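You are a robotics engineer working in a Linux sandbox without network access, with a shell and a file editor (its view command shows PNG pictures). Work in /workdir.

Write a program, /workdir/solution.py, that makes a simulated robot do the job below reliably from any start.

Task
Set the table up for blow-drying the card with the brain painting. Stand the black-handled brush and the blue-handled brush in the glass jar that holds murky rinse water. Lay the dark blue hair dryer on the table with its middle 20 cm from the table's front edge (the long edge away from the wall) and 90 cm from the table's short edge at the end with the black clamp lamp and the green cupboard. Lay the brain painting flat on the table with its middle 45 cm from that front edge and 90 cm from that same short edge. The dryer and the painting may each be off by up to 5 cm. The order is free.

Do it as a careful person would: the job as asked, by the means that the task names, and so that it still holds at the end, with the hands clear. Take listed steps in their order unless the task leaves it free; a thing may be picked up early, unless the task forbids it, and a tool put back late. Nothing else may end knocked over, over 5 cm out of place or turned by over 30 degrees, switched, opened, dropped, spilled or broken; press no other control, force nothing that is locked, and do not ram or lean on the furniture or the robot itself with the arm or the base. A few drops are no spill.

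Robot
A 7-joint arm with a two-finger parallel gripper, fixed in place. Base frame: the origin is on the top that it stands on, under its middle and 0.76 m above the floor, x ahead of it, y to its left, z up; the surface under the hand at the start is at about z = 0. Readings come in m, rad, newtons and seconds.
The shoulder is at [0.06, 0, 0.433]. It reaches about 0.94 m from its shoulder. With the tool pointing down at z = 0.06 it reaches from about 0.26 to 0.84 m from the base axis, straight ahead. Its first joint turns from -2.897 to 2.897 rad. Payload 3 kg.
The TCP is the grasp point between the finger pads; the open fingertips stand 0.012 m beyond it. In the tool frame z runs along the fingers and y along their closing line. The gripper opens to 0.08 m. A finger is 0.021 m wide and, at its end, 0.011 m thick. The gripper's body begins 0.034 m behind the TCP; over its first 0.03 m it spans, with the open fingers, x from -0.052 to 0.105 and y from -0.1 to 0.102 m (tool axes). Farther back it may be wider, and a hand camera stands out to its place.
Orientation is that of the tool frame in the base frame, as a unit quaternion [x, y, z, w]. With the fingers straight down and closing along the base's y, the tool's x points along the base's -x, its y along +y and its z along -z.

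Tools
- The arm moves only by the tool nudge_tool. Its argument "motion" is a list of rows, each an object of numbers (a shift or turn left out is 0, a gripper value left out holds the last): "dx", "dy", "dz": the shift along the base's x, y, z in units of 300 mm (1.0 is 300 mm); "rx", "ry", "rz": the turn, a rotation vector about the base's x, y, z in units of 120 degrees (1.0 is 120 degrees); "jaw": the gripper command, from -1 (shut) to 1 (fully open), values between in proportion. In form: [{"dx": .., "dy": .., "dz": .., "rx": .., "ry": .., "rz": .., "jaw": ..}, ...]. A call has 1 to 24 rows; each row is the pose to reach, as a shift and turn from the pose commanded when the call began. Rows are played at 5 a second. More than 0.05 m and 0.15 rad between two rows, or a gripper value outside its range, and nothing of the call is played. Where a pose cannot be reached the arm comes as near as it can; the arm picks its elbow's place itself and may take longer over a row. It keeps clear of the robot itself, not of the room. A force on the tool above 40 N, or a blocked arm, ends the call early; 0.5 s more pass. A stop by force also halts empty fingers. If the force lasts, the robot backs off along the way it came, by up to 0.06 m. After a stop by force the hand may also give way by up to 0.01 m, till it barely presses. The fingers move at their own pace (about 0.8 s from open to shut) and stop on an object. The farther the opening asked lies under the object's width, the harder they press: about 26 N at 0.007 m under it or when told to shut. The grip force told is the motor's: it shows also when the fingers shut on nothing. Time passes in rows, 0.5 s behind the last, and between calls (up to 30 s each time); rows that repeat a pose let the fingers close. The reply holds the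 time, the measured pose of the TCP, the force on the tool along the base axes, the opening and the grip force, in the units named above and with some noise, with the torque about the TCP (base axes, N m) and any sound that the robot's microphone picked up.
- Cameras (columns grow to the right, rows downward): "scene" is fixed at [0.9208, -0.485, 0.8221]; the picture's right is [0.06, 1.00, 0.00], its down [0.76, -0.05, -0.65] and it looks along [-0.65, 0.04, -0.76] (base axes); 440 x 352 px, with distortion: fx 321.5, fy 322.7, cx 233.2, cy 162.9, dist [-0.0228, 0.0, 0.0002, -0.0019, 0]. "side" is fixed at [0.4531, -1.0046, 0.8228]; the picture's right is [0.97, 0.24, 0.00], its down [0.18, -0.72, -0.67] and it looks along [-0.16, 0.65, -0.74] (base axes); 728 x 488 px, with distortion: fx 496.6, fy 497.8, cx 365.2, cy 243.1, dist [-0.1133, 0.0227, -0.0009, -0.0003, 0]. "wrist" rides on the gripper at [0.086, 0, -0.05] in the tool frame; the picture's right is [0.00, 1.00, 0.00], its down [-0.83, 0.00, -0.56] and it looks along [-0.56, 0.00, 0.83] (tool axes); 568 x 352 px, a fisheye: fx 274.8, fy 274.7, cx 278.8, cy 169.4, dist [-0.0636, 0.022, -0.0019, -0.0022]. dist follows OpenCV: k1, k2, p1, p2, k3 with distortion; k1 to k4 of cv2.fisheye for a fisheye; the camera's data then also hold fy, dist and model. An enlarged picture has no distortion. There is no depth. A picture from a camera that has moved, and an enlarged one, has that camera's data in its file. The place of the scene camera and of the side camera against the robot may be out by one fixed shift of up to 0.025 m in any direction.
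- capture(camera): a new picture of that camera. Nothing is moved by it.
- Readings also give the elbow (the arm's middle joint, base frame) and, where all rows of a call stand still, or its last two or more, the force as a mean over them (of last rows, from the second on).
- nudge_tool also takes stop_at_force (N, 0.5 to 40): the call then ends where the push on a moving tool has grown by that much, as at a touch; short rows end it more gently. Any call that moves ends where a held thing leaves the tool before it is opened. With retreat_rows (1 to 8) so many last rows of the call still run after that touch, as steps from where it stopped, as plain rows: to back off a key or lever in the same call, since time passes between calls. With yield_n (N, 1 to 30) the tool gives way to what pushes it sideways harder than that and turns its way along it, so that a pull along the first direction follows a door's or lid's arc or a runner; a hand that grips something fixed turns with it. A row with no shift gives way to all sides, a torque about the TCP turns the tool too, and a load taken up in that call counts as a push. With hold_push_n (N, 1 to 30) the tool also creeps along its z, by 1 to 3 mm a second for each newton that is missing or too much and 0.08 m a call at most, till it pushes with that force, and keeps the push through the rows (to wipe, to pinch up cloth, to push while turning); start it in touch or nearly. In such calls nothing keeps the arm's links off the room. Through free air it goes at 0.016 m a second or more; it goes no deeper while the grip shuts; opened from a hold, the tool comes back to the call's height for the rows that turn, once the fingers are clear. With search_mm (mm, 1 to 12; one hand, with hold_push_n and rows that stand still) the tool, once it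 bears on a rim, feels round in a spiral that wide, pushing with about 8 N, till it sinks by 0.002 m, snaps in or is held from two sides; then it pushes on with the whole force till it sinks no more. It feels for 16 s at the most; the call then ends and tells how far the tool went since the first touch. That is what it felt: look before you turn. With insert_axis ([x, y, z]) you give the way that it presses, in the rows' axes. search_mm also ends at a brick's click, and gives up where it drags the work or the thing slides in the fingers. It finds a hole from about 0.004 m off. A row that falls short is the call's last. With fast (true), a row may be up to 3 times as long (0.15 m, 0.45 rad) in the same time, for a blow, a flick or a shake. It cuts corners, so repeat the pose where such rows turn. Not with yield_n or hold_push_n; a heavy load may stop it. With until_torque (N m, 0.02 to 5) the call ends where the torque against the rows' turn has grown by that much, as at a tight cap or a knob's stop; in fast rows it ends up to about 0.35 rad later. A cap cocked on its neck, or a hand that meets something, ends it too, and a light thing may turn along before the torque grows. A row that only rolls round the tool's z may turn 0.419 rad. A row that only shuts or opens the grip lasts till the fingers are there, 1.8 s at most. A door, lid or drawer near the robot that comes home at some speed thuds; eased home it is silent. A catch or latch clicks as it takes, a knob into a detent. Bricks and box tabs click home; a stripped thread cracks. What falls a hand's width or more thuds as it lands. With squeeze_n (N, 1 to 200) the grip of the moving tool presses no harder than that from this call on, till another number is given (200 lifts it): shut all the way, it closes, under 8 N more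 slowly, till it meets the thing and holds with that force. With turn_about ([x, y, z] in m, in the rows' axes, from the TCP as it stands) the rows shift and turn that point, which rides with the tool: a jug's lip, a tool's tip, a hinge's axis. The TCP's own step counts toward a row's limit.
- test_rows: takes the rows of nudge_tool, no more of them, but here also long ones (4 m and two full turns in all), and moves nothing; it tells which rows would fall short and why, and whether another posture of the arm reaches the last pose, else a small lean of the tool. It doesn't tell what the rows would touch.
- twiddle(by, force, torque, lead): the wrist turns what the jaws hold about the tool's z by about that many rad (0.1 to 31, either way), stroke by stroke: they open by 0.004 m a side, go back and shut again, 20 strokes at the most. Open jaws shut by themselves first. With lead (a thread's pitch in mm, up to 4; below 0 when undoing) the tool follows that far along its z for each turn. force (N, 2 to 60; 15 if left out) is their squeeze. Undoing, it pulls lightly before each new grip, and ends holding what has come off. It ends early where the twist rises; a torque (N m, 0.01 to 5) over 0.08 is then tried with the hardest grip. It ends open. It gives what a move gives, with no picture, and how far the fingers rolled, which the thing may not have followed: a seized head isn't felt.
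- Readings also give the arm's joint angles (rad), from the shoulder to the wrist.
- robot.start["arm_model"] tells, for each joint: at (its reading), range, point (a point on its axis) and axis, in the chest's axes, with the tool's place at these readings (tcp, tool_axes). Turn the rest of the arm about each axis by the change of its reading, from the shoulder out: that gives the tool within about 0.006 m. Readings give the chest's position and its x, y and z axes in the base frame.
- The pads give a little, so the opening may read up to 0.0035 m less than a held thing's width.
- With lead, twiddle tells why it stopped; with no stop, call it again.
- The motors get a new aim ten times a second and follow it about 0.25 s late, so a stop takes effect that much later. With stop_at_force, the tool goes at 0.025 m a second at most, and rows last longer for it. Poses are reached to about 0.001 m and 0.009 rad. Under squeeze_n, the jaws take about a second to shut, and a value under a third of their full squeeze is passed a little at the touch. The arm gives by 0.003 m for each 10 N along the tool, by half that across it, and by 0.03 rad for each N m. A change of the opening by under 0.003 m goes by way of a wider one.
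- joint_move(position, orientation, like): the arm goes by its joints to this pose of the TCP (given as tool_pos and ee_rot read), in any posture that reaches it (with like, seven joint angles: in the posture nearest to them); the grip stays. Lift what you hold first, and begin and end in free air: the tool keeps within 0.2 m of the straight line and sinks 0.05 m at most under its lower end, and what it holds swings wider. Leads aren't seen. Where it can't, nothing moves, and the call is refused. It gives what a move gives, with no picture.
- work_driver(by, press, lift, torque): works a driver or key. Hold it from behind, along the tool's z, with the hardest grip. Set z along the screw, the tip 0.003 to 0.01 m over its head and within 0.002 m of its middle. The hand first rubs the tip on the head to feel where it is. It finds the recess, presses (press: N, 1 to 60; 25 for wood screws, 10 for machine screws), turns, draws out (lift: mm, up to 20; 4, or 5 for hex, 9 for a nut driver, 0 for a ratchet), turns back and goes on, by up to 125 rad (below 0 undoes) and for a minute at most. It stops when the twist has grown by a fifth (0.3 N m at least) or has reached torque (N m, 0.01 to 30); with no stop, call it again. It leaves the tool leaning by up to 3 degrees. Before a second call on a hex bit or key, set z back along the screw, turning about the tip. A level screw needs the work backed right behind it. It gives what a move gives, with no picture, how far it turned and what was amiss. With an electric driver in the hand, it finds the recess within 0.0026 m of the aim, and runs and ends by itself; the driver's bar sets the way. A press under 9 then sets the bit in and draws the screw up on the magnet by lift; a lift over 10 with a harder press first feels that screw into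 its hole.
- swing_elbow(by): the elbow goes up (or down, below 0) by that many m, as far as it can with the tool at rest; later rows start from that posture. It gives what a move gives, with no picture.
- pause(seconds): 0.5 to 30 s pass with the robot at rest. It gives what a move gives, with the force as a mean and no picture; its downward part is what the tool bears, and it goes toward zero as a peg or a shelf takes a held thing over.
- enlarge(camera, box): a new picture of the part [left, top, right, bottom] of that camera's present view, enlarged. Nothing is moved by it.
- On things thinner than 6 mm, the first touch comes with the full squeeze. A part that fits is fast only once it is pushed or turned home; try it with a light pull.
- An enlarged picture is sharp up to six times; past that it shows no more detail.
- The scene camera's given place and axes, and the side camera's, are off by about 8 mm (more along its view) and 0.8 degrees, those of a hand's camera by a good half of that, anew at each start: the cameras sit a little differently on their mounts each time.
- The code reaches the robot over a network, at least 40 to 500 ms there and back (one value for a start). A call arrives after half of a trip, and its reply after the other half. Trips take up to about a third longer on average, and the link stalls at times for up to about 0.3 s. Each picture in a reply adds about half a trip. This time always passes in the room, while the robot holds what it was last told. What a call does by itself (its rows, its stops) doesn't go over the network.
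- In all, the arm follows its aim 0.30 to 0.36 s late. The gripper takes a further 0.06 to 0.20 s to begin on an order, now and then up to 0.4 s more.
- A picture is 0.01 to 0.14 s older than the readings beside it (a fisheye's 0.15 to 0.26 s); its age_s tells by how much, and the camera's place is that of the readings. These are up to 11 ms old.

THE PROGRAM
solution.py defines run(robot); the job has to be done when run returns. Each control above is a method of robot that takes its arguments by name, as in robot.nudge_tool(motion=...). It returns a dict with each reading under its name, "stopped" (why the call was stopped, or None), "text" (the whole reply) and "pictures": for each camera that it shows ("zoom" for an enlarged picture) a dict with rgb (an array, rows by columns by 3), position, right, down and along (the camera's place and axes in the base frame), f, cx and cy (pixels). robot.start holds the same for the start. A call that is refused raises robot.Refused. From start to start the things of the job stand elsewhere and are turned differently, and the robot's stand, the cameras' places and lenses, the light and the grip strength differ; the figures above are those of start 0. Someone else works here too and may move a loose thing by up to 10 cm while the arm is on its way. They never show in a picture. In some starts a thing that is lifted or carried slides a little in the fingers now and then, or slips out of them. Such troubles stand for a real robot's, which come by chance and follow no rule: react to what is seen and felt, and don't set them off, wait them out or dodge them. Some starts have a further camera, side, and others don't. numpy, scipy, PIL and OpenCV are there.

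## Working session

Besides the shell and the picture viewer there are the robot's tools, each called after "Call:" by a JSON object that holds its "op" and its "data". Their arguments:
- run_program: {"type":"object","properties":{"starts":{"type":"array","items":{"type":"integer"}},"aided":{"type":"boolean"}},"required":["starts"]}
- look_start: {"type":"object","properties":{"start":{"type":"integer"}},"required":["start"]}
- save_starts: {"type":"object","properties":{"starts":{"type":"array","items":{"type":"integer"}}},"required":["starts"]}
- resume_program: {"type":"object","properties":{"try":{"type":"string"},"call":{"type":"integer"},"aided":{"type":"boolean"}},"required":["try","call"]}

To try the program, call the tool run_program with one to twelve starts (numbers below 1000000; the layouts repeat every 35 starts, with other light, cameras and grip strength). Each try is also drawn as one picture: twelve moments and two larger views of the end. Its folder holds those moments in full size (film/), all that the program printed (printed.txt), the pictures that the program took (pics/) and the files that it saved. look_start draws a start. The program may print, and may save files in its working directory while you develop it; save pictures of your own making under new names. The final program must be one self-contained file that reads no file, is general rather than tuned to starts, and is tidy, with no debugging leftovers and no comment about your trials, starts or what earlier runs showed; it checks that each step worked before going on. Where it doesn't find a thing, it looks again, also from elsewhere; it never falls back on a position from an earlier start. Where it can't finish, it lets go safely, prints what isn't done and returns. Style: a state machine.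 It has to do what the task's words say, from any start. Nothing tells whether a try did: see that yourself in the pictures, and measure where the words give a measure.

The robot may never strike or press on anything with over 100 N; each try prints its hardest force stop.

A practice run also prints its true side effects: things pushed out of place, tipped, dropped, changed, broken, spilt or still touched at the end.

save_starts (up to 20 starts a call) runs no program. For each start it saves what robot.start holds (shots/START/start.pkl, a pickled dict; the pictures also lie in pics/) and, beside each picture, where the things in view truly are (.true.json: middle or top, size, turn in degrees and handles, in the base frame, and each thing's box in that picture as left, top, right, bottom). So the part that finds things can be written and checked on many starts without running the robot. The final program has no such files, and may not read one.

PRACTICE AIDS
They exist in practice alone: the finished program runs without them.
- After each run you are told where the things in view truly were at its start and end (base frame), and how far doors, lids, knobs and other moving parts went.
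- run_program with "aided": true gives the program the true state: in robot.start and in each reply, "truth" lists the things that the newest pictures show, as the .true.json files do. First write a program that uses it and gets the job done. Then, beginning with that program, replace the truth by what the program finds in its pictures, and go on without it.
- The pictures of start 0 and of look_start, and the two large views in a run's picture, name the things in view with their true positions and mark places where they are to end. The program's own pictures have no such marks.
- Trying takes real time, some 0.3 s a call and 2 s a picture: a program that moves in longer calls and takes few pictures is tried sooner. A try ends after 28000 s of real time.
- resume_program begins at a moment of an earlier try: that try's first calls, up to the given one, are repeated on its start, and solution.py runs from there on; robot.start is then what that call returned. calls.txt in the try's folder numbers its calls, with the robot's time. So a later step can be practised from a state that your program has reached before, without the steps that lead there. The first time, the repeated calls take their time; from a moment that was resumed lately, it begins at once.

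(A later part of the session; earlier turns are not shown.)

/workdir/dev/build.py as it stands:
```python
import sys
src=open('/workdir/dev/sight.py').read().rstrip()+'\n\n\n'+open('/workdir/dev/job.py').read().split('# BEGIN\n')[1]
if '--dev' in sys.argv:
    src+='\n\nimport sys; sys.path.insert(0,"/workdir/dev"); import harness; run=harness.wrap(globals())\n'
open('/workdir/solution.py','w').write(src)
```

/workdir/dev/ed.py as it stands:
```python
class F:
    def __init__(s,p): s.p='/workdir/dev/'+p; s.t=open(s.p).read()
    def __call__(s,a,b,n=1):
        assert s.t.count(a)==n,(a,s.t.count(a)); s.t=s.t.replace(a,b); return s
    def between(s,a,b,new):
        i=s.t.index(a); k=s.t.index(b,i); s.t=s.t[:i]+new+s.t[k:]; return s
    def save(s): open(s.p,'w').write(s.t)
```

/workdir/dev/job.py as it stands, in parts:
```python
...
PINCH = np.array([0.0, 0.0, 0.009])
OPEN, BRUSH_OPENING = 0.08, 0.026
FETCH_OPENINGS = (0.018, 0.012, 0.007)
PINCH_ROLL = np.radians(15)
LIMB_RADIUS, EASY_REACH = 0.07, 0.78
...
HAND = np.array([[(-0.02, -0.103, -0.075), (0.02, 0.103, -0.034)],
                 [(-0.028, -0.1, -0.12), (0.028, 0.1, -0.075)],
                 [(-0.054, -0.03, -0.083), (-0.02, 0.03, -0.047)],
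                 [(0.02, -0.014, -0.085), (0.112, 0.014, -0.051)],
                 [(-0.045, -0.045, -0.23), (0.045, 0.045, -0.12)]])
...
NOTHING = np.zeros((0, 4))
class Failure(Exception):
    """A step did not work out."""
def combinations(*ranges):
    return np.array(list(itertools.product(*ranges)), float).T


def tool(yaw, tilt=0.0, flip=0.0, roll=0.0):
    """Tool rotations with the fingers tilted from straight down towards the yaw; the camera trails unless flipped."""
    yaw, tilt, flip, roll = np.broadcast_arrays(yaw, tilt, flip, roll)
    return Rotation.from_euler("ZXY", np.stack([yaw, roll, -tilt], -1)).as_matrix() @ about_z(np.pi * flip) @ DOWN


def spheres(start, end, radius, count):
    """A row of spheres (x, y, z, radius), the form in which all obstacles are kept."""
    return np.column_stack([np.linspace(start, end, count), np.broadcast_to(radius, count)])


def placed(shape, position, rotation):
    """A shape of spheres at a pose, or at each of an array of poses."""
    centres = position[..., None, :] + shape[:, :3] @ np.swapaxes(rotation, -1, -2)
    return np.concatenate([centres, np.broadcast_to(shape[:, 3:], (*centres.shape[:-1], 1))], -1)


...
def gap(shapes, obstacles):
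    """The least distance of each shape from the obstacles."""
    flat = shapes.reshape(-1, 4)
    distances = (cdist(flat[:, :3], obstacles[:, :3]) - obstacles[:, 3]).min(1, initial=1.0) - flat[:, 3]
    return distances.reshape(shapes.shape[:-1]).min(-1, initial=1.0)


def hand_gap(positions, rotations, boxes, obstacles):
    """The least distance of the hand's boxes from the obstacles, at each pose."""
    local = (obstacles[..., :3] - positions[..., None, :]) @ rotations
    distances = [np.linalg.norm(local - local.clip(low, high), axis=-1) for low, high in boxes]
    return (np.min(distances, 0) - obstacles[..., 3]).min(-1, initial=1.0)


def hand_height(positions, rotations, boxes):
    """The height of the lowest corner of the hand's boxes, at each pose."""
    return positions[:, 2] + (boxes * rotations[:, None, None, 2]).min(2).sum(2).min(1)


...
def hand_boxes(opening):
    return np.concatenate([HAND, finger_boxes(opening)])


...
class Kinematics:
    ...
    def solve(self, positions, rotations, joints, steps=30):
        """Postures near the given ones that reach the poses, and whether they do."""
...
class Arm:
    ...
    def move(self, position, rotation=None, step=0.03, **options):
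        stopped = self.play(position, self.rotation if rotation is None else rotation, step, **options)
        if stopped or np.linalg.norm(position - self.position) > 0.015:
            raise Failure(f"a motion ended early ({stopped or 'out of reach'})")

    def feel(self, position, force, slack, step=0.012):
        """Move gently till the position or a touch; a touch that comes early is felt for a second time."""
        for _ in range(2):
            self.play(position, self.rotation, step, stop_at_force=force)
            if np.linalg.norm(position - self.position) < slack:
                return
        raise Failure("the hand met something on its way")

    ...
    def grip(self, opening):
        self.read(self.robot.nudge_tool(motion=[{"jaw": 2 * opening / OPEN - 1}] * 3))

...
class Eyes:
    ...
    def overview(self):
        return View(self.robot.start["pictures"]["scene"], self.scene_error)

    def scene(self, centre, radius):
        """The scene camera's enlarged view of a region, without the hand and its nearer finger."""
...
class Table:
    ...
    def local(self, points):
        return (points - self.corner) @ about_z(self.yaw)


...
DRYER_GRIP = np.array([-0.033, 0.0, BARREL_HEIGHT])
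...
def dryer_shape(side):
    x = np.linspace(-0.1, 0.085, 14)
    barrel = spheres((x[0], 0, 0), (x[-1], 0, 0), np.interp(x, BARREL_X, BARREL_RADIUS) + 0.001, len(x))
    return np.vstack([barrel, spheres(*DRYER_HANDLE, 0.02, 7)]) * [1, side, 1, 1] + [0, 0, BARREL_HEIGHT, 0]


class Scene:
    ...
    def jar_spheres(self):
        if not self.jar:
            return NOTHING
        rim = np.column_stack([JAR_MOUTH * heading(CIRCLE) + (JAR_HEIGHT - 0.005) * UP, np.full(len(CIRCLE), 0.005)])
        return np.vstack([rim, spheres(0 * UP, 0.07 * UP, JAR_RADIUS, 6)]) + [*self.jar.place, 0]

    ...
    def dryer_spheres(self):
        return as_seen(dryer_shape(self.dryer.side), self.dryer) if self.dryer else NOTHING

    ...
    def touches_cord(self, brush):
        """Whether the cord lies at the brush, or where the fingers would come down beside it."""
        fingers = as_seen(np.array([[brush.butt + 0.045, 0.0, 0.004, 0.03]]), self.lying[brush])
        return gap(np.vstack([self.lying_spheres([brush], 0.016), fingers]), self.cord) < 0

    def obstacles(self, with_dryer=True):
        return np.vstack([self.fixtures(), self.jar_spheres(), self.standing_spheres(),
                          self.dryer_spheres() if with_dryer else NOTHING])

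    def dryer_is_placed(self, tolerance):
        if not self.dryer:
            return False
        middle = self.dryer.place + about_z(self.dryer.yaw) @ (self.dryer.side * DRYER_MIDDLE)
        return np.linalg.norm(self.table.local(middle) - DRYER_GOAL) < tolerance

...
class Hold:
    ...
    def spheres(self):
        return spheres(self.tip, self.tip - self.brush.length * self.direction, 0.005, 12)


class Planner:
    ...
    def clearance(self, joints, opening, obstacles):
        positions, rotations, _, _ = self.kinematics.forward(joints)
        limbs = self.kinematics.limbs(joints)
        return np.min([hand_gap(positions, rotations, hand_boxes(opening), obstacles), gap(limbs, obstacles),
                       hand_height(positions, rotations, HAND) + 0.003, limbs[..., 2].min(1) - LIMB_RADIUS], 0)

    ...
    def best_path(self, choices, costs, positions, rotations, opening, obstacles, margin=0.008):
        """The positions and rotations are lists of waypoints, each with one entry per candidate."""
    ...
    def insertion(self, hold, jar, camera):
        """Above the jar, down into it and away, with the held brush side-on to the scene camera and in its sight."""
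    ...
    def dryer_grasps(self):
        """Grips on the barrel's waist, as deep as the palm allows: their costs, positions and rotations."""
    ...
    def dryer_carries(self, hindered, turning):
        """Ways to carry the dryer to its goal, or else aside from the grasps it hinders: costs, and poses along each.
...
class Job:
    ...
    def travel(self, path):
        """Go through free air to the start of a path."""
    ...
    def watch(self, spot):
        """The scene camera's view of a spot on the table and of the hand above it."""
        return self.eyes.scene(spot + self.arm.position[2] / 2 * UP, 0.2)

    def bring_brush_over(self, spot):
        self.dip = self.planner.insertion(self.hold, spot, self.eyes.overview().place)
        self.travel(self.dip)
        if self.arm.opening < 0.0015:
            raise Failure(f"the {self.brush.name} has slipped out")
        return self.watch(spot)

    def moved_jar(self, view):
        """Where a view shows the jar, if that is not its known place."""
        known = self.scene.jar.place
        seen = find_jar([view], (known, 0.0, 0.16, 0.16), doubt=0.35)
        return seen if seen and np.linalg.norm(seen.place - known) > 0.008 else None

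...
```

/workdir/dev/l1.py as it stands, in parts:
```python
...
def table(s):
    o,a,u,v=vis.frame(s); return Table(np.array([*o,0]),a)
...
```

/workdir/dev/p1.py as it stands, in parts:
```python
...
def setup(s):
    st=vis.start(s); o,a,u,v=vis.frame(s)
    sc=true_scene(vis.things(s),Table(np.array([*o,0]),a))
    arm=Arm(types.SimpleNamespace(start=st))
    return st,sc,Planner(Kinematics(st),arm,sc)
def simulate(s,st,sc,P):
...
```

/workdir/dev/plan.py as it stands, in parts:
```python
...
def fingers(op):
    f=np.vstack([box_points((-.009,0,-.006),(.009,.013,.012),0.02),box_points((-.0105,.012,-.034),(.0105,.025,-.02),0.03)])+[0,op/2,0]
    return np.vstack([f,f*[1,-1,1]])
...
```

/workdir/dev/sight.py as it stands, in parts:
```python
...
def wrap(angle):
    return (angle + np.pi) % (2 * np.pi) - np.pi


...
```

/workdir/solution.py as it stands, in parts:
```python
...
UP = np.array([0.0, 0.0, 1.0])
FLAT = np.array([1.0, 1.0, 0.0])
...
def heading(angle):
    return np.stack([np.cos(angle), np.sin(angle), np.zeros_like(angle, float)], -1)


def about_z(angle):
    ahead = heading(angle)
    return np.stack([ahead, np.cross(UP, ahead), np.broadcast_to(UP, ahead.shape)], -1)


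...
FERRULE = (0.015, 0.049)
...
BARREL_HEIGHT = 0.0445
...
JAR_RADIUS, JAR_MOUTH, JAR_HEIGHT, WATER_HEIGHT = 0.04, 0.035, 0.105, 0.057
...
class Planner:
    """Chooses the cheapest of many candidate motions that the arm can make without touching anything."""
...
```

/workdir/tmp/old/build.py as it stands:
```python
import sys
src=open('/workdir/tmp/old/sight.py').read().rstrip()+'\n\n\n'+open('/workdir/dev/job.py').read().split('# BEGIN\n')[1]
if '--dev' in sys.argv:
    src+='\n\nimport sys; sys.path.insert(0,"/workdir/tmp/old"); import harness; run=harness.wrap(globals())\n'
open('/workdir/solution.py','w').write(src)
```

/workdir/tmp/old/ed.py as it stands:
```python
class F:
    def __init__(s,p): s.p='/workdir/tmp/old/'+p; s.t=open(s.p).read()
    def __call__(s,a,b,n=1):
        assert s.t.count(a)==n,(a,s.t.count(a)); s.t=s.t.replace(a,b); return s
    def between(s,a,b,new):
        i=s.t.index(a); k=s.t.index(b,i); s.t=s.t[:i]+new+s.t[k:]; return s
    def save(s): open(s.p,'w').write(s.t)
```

```bash
cd /workdir/dev; cp job.py ../tmp/job_v10b.py; python3 - <<'E'
from ed import F
f=F('job.py')
# C: drag the dryer nearer
f.between('    def dryer_grasps(self):','    def dryer_carries(self','''    def dryer_grasps(self, stations, tilts, most_back):
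        """Grips on the barrel, as deep as the palm allows, if that is deep enough: costs, positions and rotations."""
        seen = self.scene.dryer
        along, flip, tilt, roll = combinations(
            stations, (0, 1), np.radians(tilts), np.radians([0, -12, 12, -24, 24, -34, 34]))
        rotations = tool(seen.yaw, tilt, flip, roll)
        positions, back = seen.place + along[:, None] * heading(seen.yaw) + BARREL_HEIGHT * UP, 0.0
        for _ in range(2):
            overlap = 0.001 - hand_gap(positions, rotations, HAND, self.scene.dryer_spheres())
            positions, back = positions - overlap[:, None] * rotations[:, :, 2], back + overlap
        fit = (back < most_back) & (hand_height(positions, rotations, hand_boxes(OPEN)) > 0.003)
        return (3 * np.abs(roll) - tilt + 100 * (back - 0.007).clip(0))[fit], positions[fit], rotations[fit]

''')
f('''    def dryer_move(self, hindered, turning):
        """Down to the grip, up and in from the edge of the arm's reach, across, down and away."""
        grasp_costs, grasps, grasp_rotations = self.dryer_grasps()
        carry_costs, places, turns = self.dryer_carries(hindered, turning)
        if not''','''    def dryer_drags(self):
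        """Ways to draw a far dryer along the table into easy reach, in the same form as the carries."""
        seen = self.scene.dryer
        x, y, _ = seen.place + about_z(seen.yaw) @ DRYER_GRIP - self.kinematics.pivots[0]
        excess, off = np.hypot(x, y) - EASY_REACH, np.radians([0, -25, 25, -50, 50])
        places = np.linspace(seen.place, seen.place - excess * heading(np.arctan2(y, x) + off), 9, axis=1)
        room = gap(placed(dryer_shape(seen.side), places, about_z(seen.yaw)), self.scene.obstacles(with_dryer=False))
        free = (room.min(1) > np.minimum(0.02, room[:, 0] - 0.005)) & (excess > 0.02)
        return np.abs(off)[free], places[free], np.zeros(places.shape[:2])[free]

    def dryer_move(self, hindered, turning):
        """Carry the dryer with a deep grip on its waist; where the arm cannot, drag it nearer with a shallow one."""
        deep = self.dryer_grasps([DRYER_GRIP[0]], (15, 8, 0), 0.007)
        shallow = self.dryer_grasps((DRYER_GRIP[0], -0.015), (30, 15, 0, -10, -20), 0.024)
        return (self.dryer_path(*deep, *self.dryer_carries(hindered, turning))
                or self.dryer_path(*shallow, *self.dryer_drags()))

    def dryer_path(self, grasp_costs, grasps, grasp_rotations, carry_costs, places, turns):
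        """Down to one of the grips, along one of the carries, and away."""
        if not''')
f('''        Turning points the handle, and with it the cord, away from the card's goal.
''','''        Each goes up and in from the edge of the arm's reach, across and down. Turning points the handle, and with it
        the cord, away from the card's goal.
''')
# B: fetch by the ferrule
f('''        """Pinch the brush, at the thick of its handle if possible, and draw it along the table."""''',
  '''        """Pinch the brush and draw it along the table: by the thick of its handle, unless the cord may lie on that."""''')
f('''                 + 15 * np.abs(along) + 3 * (np.abs(roll) > PINCH_ROLL)
''','''                 + 15 * np.abs(along) + 3 * (np.abs(roll) > PINCH_ROLL)
                 + 1.5 * (along < FERRULE[0]) * self.scene.touches_cord(brush)
''')
f('''        arm.grip(FETCH_OPENINGS[1])
''','''        arm.grip(FETCH_OPENINGS[0])
''')
# A: carry the brush high over the jar
f('''        return spheres(self.tip, self.tip - self.brush.length * self.direction, 0.005, 12)
''','''        return spheres(self.tip, self.tip - self.brush.length * self.direction, 0.005, 12)

    def sweep(self):
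        """The room that the brush can take up if it swings and slides in the fingers."""
        return np.array([[*PINCH, self.ahead + 0.02]])
''')
f('''    def route(self, goal, load):
''','''    def route(self, goal, hold):
''')
f('''            carried = placed(load, at, facing)
            room = np.min([self.clearance(joints, self.arm.opening, obstacles), gap(carried, obstacles),
                           hand_height(at, facing, hand_boxes(OPEN)) - 0.06,
                           carried[..., 2].min(1, initial=1.0) - 0.05], 0)
            if len(load):
                room = np.minimum(room, self.scene.table.local(carried[..., :3].mean(1))[:, 1] + 0.02)
''','''            room = np.minimum(self.clearance(joints, self.arm.opening, obstacles),
                              hand_height(at, facing, hand_boxes(OPEN)) - 0.06)
            if hold:
                room = np.minimum(room, self.carrying_room(hold, at, facing, obstacles))
''')
f('''    def route(self, goal, hold):
''','''    def carrying_room(self, hold, positions, rotations, obstacles):
        """The room around a brush on its way: it stays over the table, and no nearer to the jar than at the ends."""
        brush = placed(hold.spheres(), positions, rotations)
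        from_jar = gap(placed(hold.sweep(), positions, rotations), self.scene.jar_spheres())
        return np.min([gap(brush, obstacles), brush[..., 2].min(1) - 0.05,
                       self.scene.table.local(brush[..., :3].mean(1))[:, 1] + 0.02,
                       from_jar - min(from_jar[0], from_jar[-1], 0.04) + 0.04], 0)

    def route(self, goal, hold):
''')
f('''self.planner.route(path.joints, self.hold.spheres() if self.hold else NOTHING)''','''self.planner.route(path.joints, self.hold)''')
f('''        """Above the jar, down into it and away, with the held brush side-on to the scene camera and in its sight."""''',
  '''        """Down over the jar, into it and away, with the held brush side-on to the scene camera and in its sight."""''')
f('''        return self.best_path(choices, costs, [above, (above + inside) / 2, inside, away, away + 0.05 * UP],
                              [rotations] * 5, BRUSH_OPENING, scene.obstacles())
''','''        positions = [above + 0.05 * UP, above, (above + inside) / 2, inside, away, away + 0.05 * UP]
        return self.best_path(choices, costs, positions, [rotations] * 6, BRUSH_OPENING, scene.obstacles())
''')
f.between('    def bring_brush_over(self, spot):','    def moved_jar(self','''    def bring_brush_over(self, spot):
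        """Carry the brush so high that it cannot catch the jar, and lower it over a spot."""
        arm, hold = self.arm, self.hold
        if gap(placed(hold.sweep(), arm.position, arm.rotation), self.scene.jar_spheres()) < 0.02:
            arm.move(arm.position * FLAT + (JAR_HEIGHT + hold.ahead + 0.06) * UP, step=0.02)
        self.dip = self.planner.insertion(hold, spot, self.eyes.overview().place)
        self.travel(self.dip)
        arm.move(self.dip.positions[1], self.dip.rotations[1], step=0.015)
        if arm.opening < 0.0015:
            raise Failure(f"the {self.brush.name} has slipped out")
        return self.watch(spot)

''')
f('''        arm.feel(dip.positions[2], 3, 0.02)''','''        arm.feel(dip.positions[3], 3, 0.02)''')
f('''            arm.move(dip.positions[0], step=0.015)''','''            arm.move(dip.positions[1], step=0.015)''')
f('''        arm.move(dip.positions[3], step=0.015)
        arm.move(dip.positions[4])
''','''        arm.move(dip.positions[4], step=0.015)
        arm.move(dip.positions[5])
''')
f.save()
F('p1.py')('P.route(q.joints,h.spheres())','P.route(q.joints,h)')('''            P.arm.joints=p.joints
''','''            K=P.kinematics; at=p.positions[1].copy(); P.arm.opening=0.005
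            if gap(placed(h.sweep(),at,p.rotations[1]),sc.jar_spheres())<0.02: at[2]=JAR_HEIGHT+h.ahead+0.06; out.append('RISE')
            j,ok=K.solve(at[None],p.rotations[1:2],p.joints[None]); P.arm.joints=j[0]
            if not ok[0] or P.clearance(j,0.005,sc.obstacles())[0]<0.01: out.append('BADRISE')
''')("'dry' if sc.dryer_is_placed(.01) else 'PARK'","'dry' if sc.dryer_is_placed(.01) else 'PARK' if p.positions[2,2]-p.positions[1,2]>0.01 else 'DRAG'").save()
F('f1.py')('P.route(p.joints,NOTHING)','P.route(p.joints,None)').save()
E
cd ..; python3 dev/build.py --dev; awk 'length>120' solution.py; cd dev; export OMP_NUM_THREADS=1; (python3 p1.py $(seq 0 17) > ../tmp/p1a.txt & python3 p1.py $(seq 18 34) > ../tmp/p1b.txt; wait); cat ../tmp/p1a.txt ../tmp/p1b.txt | sed 's/ f[01] t[0-9]* s-*[0-9]* e[0-9]*//g; s/ card.*q3=[-0-9.]*//'
```

```text
0 blue b132 l15 d18 r3; FETCH blac [ 0. -9.] t0 r0 x0; RISE blac b117 l15 d18 r3; dry h15 t-15 lean15 up5; 3s
1 blue b123 l15 d18 r3; blac b123 l15 d18 r3; dry h15 t-81 lean15 up5; 2s
2 blue b97 l5 d18 r3; blac b97 l5 d18 r3; dry h-15 t63 lean0 up5; 2s
3 blue b130 l15 d18 r3; blac b130 l15 d18 r3; dry h-45 t121 lean23 up5; 2s
4 blue b125 l15 d18 r3; blac b125 l15 d18 r3; dry h15 t-133 lean11 up5; 2s
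5 blac b121 l15 d18 r3; FETCH blue [-16.  -6.] t-20 r0 x-15; blue b121 l15 d18 r3; dry h15 t-124 lean11 up5; 3s
6 RISE blue b131 l15 d18 r2; RISE blac b108 l15 d18 r3; dry h0 t-11 lean15 up5; 2s
7 blue b95 l5 d18 r3; blac b95 l5 d18 r3; dry h15 t1 lean25 up5; 2s
8 blue b104 l5 d35 r3; blac b119 l15 d18 r3; dry h0 t2 lean15 up5; 2s
9 RISE blue b128 l15 d18 r3; RISE blac b128 l15 d18 r3; dry h15 t-48 lean15 up5; 2s
10 blue b128 l15 d18 r3; RISE blac b128 l15 d18 r3; dry h-15 t151 lean7 up5; 2s
11 blue b124 l15 d18 r3; blac b124 l15 d18 r3; dry h-15 t145 lean15 up5; 2s
12 blue b126 l15 d18 r3; blac b126 l15 d18 r3; dry h-15 t47 lean14 up5; 3s
13 blue b136 l15 d18 r3; blac b136 l15 d18 r3; dry h15 t-72 lean15 up5; 3s
14 blue b124 l15 d18 r3; RISE blac b124 l15 d18 r3; dry h15 t-78 lean0 up5; 2s
15 blue b127 l15 d18 r3; blac b127 l15 d18 r3; dry h15 t-45 lean8 up5; 2s
16 blue b112 l5 d18 r3; blac b112 l5 d18 r3; dry h15 t-4 lean15 up5; 3s
17 blue b135 l15 d18 r3; blac b120 l15 d18 r3; dry h15 t3 lean28 up5; 2s
18 blue b136 l15 d18 r3; blac b121 l15 d18 r3; dry h-15 t58 lean15 up5; 2s
19 blue b125 l15 d18 r3; blac b110 l5 d18 r3; dry h-15 t151 lean14 up5; 2s
20 blue b133 l15 d18 r3; blac b133 l15 d18 r3; dry h15 t8 lean34 up5; 2s
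21 RISE blue b127 l15 d18 r5; blac b127 l15 d18 r3; dry h-15 t73 lean0 up5; 2s
22 RISE blac b116 l15 d18 r3; FETCH blue [-6.  6.] t0 r0 x0; blue b131 l15 d18 r3; dry h0 t2 lean15 up5; 3s
23 blac b121 l15 d18 r3; FETCH blue [2. 5.] t-10 r0 x0; RISE blue b148 l15 d35 r3; dry h-90 t81 lean34 up5; 4s
24 blue b96 l5 d18 r5; RISE blac b96 l5 d18 r3; dry h-75 t98 lean25 up5; 2s
25 blue b127 l15 d18 r3; RISE blac b127 l15 d18 r3; dry h15 t-80 lean0 up5; 2s
26 blue b128 l15 d18 r3; RISE blac b128 l15 d18 r3; dry h-15 t32 lean15 up5; 2s
27 blue b130 l15 d18 r3; blac b130 l15 d18 r3; dry h15 t-76 lean0 up5; 2s
28 blue b134 l15 d18 r3; blac b120 l15 d35 r3; dry h15 t-71 lean7 up5; 2s
29 blue b131 l15 d18 r3; RISE blac b131 l15 d18 r3; dry h-15 t69 lean15 up5; 2s
30 blac b137 l15 d18 r3; FETCH blue [-5.  7.] t0 r14 x0; blue b137 l15 d18 r3; dry h0 t-11 lean15 up5; 4s
31 blac b110 l15 d18 r3; FETCH blue [-9.  2.] t0 r-10 x0; blue b95 l5 d18 r3; dry h-15 t58 lean15 up5; 3s
32 blue b132 l15 d18 r3; blac b132 l15 d18 r3; dry h15 t-12 lean15 up5; 2s
33 blue b91 l5 d18 r3; RISE blac b106 l5 d18 r3; dry h15 t-33 lean14 up5; 3s
34 RISE blue b120 l15 d18 r3; blac b120 l15 d18 r3; dry h0 t-9 lean15 up5; 2s
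```

```bash
cd /workdir/dev; cat > p3.py <<'E'
from p1 import *
from multiprocessing import Pool
def case(seed):
    rng=np.random.default_rng(seed); s=seed%35; st,sc,P=setup(s); sc.lying={}
    d=rng.uniform(0,float(sys.argv[2])); sc.dryer.place=sc.dryer.place+d*heading(rng.uniform(0,7)); sc.dryer.yaw+=rng.uniform(-.4,.4)
    w=sc.dryer.place+about_z(sc.dryer.yaw)@DRYER_GRIP; r=np.hypot(w[0]-0.06,w[1]); rel=np.degrees(wrap(sc.dryer.yaw-np.arctan2(w[1],w[0])))
    o=simulate(s,st,sc,P); return seed,'NO' if 'NODRYER' in o else 'DRAG' if 'DRAG' in o else 'ok',round(d,3),round(r,3),round(rel),o
if __name__=='__main__':
    R=Pool(2).map(case,range(int(sys.argv[1])))
    for r in R:
        if r[1]=='NO' or r[5].count('DRAG')>1 or (r[1]=='DRAG' and r[0]<70): print(*r)
    import collections; print(collections.Counter(r[1] for r in R))
E
export OMP_NUM_THREADS=1; python3 p3.py 210 0.03 | cut -c1-150; python3 p3.py 280 0.1 | cut -c1-150
```

```text
/workdir/dev/p1.py:57: RuntimeWarning: invalid value encountered in arccos
  out.append('%s h%d t%d lean%d up%d;'%('dry' if sc.dryer_is_placed(.01) else 'PARK' if p.positions[2,2]-p.positions[1,2]>0.01 else 'DRAG',round(np.degrees(wrap(sc.dryer.yaw-sc.table.yaw))-81),np.degrees(turn),np.degrees(np.arccos(-p.rotations[0][2,2])),round(100*(p.positions[2,2]-p.positions[1,2]))))
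/workdir/dev/p1.py:57: RuntimeWarning: invalid value encountered in arccos
  out.append('%s h%d t%d lean%d up%d;'%('dry' if sc.dryer_is_placed(.01) else 'PARK' if p.positions[2,2]-p.positions[1,2]>0.01 else 'DRAG',round(np.degrees(wrap(sc.dryer.yaw-sc.table.yaw))-81),np.degrees(turn),np.degrees(np.arccos(-p.rotations[0][2,2])),round(100*(p.positions[2,2]-p.positions[1,2]))))
multiprocessing.pool.RemoteTraceback: 
"""
Traceback (most recent call last):
  File "/workdir/dev/p3.py", line 7, in case
    o=simulate(s,st,sc,P); return seed,'NO' if 'NODRYER' in o else 'DRAG' if 'DRAG' in o else 'ok',round(d,3),round(r,3),round(rel),o
  File "/workdir/dev/p1.py", line 57, in simulate
    out.append('%s h%d t%d lean%d up%d;'%('dry' if sc.dryer_is_placed(.01) else 'PARK' if p.positions[2,2]-p.positions[1,2]>0.01 else 'DRAG',round(np.degrees(wrap(sc.dryer.yaw-sc.table.yaw))-81),np.degrees(turn),np.degrees(np.arccos(-p.rotations[0][2,2])),round(100*(p.positions[2,2]-p.positions[1,2]))))
               ~~~~~~~~~~~~~~~~~~~~~~~~~^~~~~~~~~~~~~~~~~~~~~~~~~~~~~~~~~~~~~~~~~~~~~~~~~~~~~~~~~~~~~~~~~~~~~~~~~~~~~~~~~~~~~~~~~~~~~~~~~~~~~~~~~~~~~~~~~~~~~~~~~~~~~~~~~~~~~~~~~~~~~~~~~~~~~~~~~~~~~~~~~~~~~~~~~~~~~~~~~~~~~~~~~~~~~~~~~~~~~~~~~~~~~~~~~~~~~~~~~~~~~~~~~~~~~~~~~~~~~~~~~~~~~~~~~~~~~~~~~~~~~~~
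ValueError: cannot convert float NaN to integer
"""

The above exception was the direct cause of the following exception:

Traceback (most recent call last):
  File "/workdir/dev/p3.py", line 9, in <module>
    R=Pool(2).map(case,range(int(sys.argv[1])))
ValueError: cannot convert float NaN to integer
/workdir/dev/p1.py:57: RuntimeWarning: invalid value encountered in arccos
  out.append('%s h%d t%d lean%d up%d;'%('dry' if sc.dryer_is_placed(.01) else 'PARK' if p.positions[2,2]-p.positions[1,2]>0.01 else 'DRAG',round(np.degrees(wrap(sc.dryer.yaw-sc.table.yaw))-81),np.degrees(turn),np.degrees(np.arccos(-p.rotations[0][2,2])),round(100*(p.positions[2,2]-p.positions[1,2]))))
/workdir/dev/p1.py:57: RuntimeWarning: invalid value encountered in arccos
  out.append('%s h%d t%d lean%d up%d;'%('dry' if sc.dryer_is_placed(.01) else 'PARK' if p.positions[2,2]-p.positions[1,2]>0.01 else 'DRAG',round(np.degrees(wrap(sc.dryer.yaw-sc.table.yaw))-81),np.degrees(turn),np.degrees(np.arccos(-p.rotations[0][2,2])),round(100*(p.positions[2,2]-p.positions[1,2]))))
multiprocessing.pool.RemoteTraceback: 
"""
Traceback (most recent call last):
  File "/workdir/dev/p3.py", line 7, in case
    o=simulate(s,st,sc,P); return seed,'NO' if 'NODRYER' in o else 'DRAG' if 'DRAG' in o else 'ok',round(d,3),round(r,3),round(rel),o
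  File "/workdir/dev/p1.py", line 57, in simulate
    out.append('%s h%d t%d lean%d up%d;'%('dry' if sc.dryer_is_placed(.01) else 'PARK' if p.positions[2,2]-p.positions[1,2]>0.01 else 'DRAG',round(np.degrees(wrap(sc.dryer.yaw-sc.table.yaw))-81),np.degrees(turn),np.degrees(np.arccos(-p.rotations[0][2,2])),round(100*(p.positions[2,2]-p.positions[1,2]))))
               ~~~~~~~~~~~~~~~~~~~~~~~~~^~~~~~~~~~~~~~~~~~~~~~~~~~~~~~~~~~~~~~~~~~~~~~~~~~~~~~~~~~~~~~~~~~~~~~~~~~~~~~~~~~~~~~~~~~~~~~~~~~~~~~~~~~~~~~~~~~~~~~~~~~~~~~~~~~~~~~~~~~~~~~~~~~~~~~~~~~~~~~~~~~~~~~~~~~~~~~~~~~~~~~~~~~~~~~~~~~~~~~~~~~~~~~~~~~~~~~~~~~~~~~~~~~~~~~~~~~~~~~~~~~~~~~~~~~~~~~~~~~~~~~~
ValueError: cannot convert float NaN to integer
"""

The above exception was the direct cause of the following exception:

Traceback (most recent call last):
  File "/workdir/dev/p3.py", line 9, in <module>
    R=Pool(2).map(case,range(int(sys.argv[1])))
ValueError: cannot convert float NaN to integer
```

```bash
cd /workdir/dev; sed -i 's/np.arccos(-p.rotations\[0\]\[2,2\])/np.arccos(min(1,-p.rotations[0][2,2]))/' p1.py; export OMP_NUM_THREADS=1; python3 p3.py 210 0.03 2>&1| cut -c1-150 | tail -20; python3 p3.py 280 0.1 2>&1| cut -c1-150 | tail -30
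```

```text
23 DRAG 0.021 0.873 -113 DRAG h-188 t0 lean35 up0; dry h15 t-156 lean0 up5; card q3=0.4 5s
55 DRAG 0.025 0.868 85 DRAG h-6 t0 lean35 up0; dry h-15 t-9 lean0 up5; card q3=0.4 5s
58 DRAG 0.009 0.868 -109 DRAG h-183 t0 lean35 up0; dry h15 t-162 lean0 up5; card q3=0.4 4s
59 DRAG 0.018 0.861 -118 DRAG h-192 t0 lean34 up0; dry h15 t-153 lean0 up5; card q3=0.4 3s
62 DRAG 0.018 0.801 -175 DRAG h-255 t0 lean0 up0; dry h15 t-89 lean0 up5; card q3=0.4 3s
84 NO 0.022 0.798 -174 NODRYER NOCARD 3s
Counter({'ok': 196, 'DRAG': 13, 'NO': 1})
5 DRAG 0.081 0.879 -140 DRAG h-219 t0 lean38 up0; dry h15 t-125 lean12 up5; card q3=0.4 4s
7 DRAG 0.063 0.863 114 DRAG h26 t0 lean34 up0; dry h15 t-10 lean0 up5; card q3=0.4 4s
21 NO 0.078 0.257 -16 NODRYER NOCARD 2s
23 NO 0.069 0.897 -111 NODRYER card q3=0.4 4s
28 DRAG 0.085 0.812 177 DRAG h98 t0 lean9 up0; dry h15 t-83 lean0 up5; card q3=0.4 3s
40 DRAG 0.073 0.852 -117 DRAG h-200 t0 lean34 up0; dry h15 t-145 lean0 up5; card q3=0.4 4s
49 NO 0.036 0.797 174 NODRYER NOCARD 3s
55 NO 0.083 0.908 83 NODRYER card q3=0.4 4s
58 NO 0.031 0.886 -110 NODRYER NOCARD 4s
59 NO 0.059 0.902 -118 NODRYER card q3=0.4 4s
62 DRAG 0.061 0.843 -174 DRAG h-255 t0 lean20 up0; dry h15 t-89 lean0 up5; card q3=0.4 4s
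87 NO 0.057 0.872 85 NODRYER card q3=0.4 4s
90 NO 0.037 0.892 101 NODRYER card q3=0.4 4s
108 NO 0.086 0.903 -98 NODRYER card q3=0.4 5s
132 NO 0.014 0.797 -177 NODRYER NOCARD 3s
147 NO 0.099 0.922 109 NODRYER card q3=0.4 4s
160 NO 0.055 0.88 96 NODRYER card q3=0.4 4s
163 NO 0.081 0.905 -98 NODRYER card q3=0.4 4s
167 NO 0.012 0.791 176 NODRYER NOCARD 4s
178 NO 0.076 0.891 -112 NODRYER card q3=0.4 4s
198 NO 0.08 0.943 -117 NODRYER card q3=0.4 4s
213 NO 0.065 0.905 -87 NODRYER card q3=0.4 6s
217 NO 0.086 0.912 116 NODRYER card q3=0.4 5s
248 NO 0.065 0.919 -104 NODRYER card q3=0.4 5s
270 NO 0.039 0.789 178 NODRYER NOCARD 5s
Counter({'ok': 240, 'DRAG': 20, 'NO': 20})
```

```bash
cd /workdir/dev; python3 - <<'E'
from ed import F
f=F('job.py')
f('''np.radians([0, -12, 12, -24, 24, -34, 34]))''','''np.radians([0, -12, 12, -24, 24, -34, 34, -43, 43, -50, 50]))''')
f('''            overlap = 0.001 - hand_gap(positions, rotations, HAND, self.scene.dryer_spheres())
''','''            overlap = np.maximum(0.001 - hand_gap(positions, rotations, HAND, self.scene.dryer_spheres()),
                                 (hand_height(positions, rotations, HAND) - 0.007) / rotations[:, 2, 2])
''')
f('''        excess, off = np.hypot(x, y) - EASY_REACH, np.radians([0, -25, 25, -50, 50])
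        places = np.linspace(seen.place, seen.place - excess * heading(np.arctan2(y, x) + off), 9, axis=1)
''','''        excess, off = np.hypot(x, y) - EASY_REACH, np.radians([0, -25, 25, -50, 50])
        places = np.linspace(seen.place, seen.place - (excess + 0.04) * heading(np.arctan2(y, x) + off), 9, axis=1)
''')
f('''& (excess > 0.02)''','''& (excess > -0.02)''')
f.save()
E
export OMP_NUM_THREADS=1; python3 p3.py 210 0.03 2>&1| cut -c1-150 | tail -20; python3 p3.py 280 0.1 2>&1| cut -c1-150 | tail -30; python3 p1.py 20 23 24 17 7 3| sed 's/.*dry/dry/'
```

```text
23 DRAG 0.021 0.873 -113 DRAG h-188 t0 lean35 up0; dry h15 t-156 lean14 up5; card q3=0.4 6s
55 DRAG 0.025 0.868 85 DRAG h-6 t0 lean45 up0; dry h-15 t-9 lean14 up5; card q3=0.4 7s
58 DRAG 0.009 0.868 -109 DRAG h-183 t0 lean35 up0; dry h15 t-162 lean15 up5; card q3=0.4 4s
59 DRAG 0.018 0.861 -118 DRAG h-192 t0 lean25 up0; dry h15 t-153 lean15 up5; card q3=0.4 4s
62 DRAG 0.018 0.801 -175 DRAG h-255 t0 lean0 up0; dry h15 t-89 lean8 up5; card q3=0.4 4s
Counter({'ok': 196, 'DRAG': 14})
5 DRAG 0.081 0.879 -140 DRAG h-219 t0 lean30 up0; dry h15 t-125 lean8 up5; card q3=0.4 6s
7 DRAG 0.063 0.863 114 DRAG h26 t0 lean34 up0; dry h15 t-10 lean15 up5; card q3=0.4 6s
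21 NO 0.078 0.257 -16 NODRYER NOCARD 4s
23 NO 0.069 0.897 -111 NODRYER card q3=0.4 5s
28 DRAG 0.085 0.812 177 DRAG h98 t0 lean9 up0; dry h15 t-83 lean7 up5; card q3=0.4 5s
40 DRAG 0.073 0.852 -117 DRAG h-200 t0 lean34 up0; dry h15 t-145 lean15 up5; card q3=0.4 6s
49 DRAG 0.036 0.797 174 DRAG h88 t0 lean0 up0; dry h15 t-73 lean8 up5; card q3=0.4 5s
55 NO 0.083 0.908 83 NODRYER card q3=0.4 6s
58 DRAG 0.031 0.886 -110 DRAG h-183 t0 lean46 up0; dry h15 t-162 lean15 up5; card q3=0.4 5s
59 NO 0.059 0.902 -118 NODRYER card q3=0.4 5s
62 DRAG 0.061 0.843 -174 DRAG h-255 t0 lean20 up0; dry h15 t-89 lean8 up5; card q3=0.4 4s
90 NO 0.037 0.892 101 NODRYER card q3=0.4 5s
108 NO 0.086 0.903 -98 NODRYER card q3=0.4 5s
147 NO 0.099 0.922 109 NODRYER card q3=0.4 4s
163 NO 0.081 0.905 -98 NODRYER card q3=0.4 3s
178 NO 0.076 0.891 -112 NODRYER card q3=0.4 5s
198 NO 0.08 0.943 -117 NODRYER card q3=0.4 3s
213 NO 0.065 0.905 -87 NODRYER card q3=0.4 4s
217 NO 0.086 0.912 116 NODRYER card q3=0.4 4s
248 NO 0.065 0.919 -104 NODRYER card q3=0.4 4s
Counter({'ok': 240, 'DRAG': 27, 'NO': 13})
dry h15 t8 lean34 up5; card q3=0.4 2s
dry h-90 t81 lean34 up5; card q3=0.4 3s
dry h-75 t98 lean25 up5; card q3=0.4 2s
dry h15 t3 lean28 up5; card q3=0.4 2s
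dry h15 t1 lean25 up5; card q3=0.4 2s
dry h-45 t121 lean23 up5; card q3=0.4 2s
```

```bash
cd /workdir; python3 dev/build.py --dev; awk 'length>120' solution.py | cut -c1-60; cat >> solution.py <<'E'
_dm=Planner.dryer_move
def dm(self,h,turning):
    if not hasattr(self,'dragged'):
        self.dragged=1
        c,p,r=self.dryer_grasps((-0.033,-0.015),(30,15,0,-10,-20),0.024)
        path=self.dryer_path(-3*c,p,r,*self.dryer_drags())
        if path:
            print('forced drag, z', np.round(path.rotations[1][:,2]@about_z(self.scene.dryer.yaw),2), np.round((path.positions[1]-self.scene.dryer.place)@about_z(self.scene.dryer.yaw),3))
            return path
    return _dm(self,h,turning)
Planner.dryer_move=dm
E
```

```text
(no output)
```

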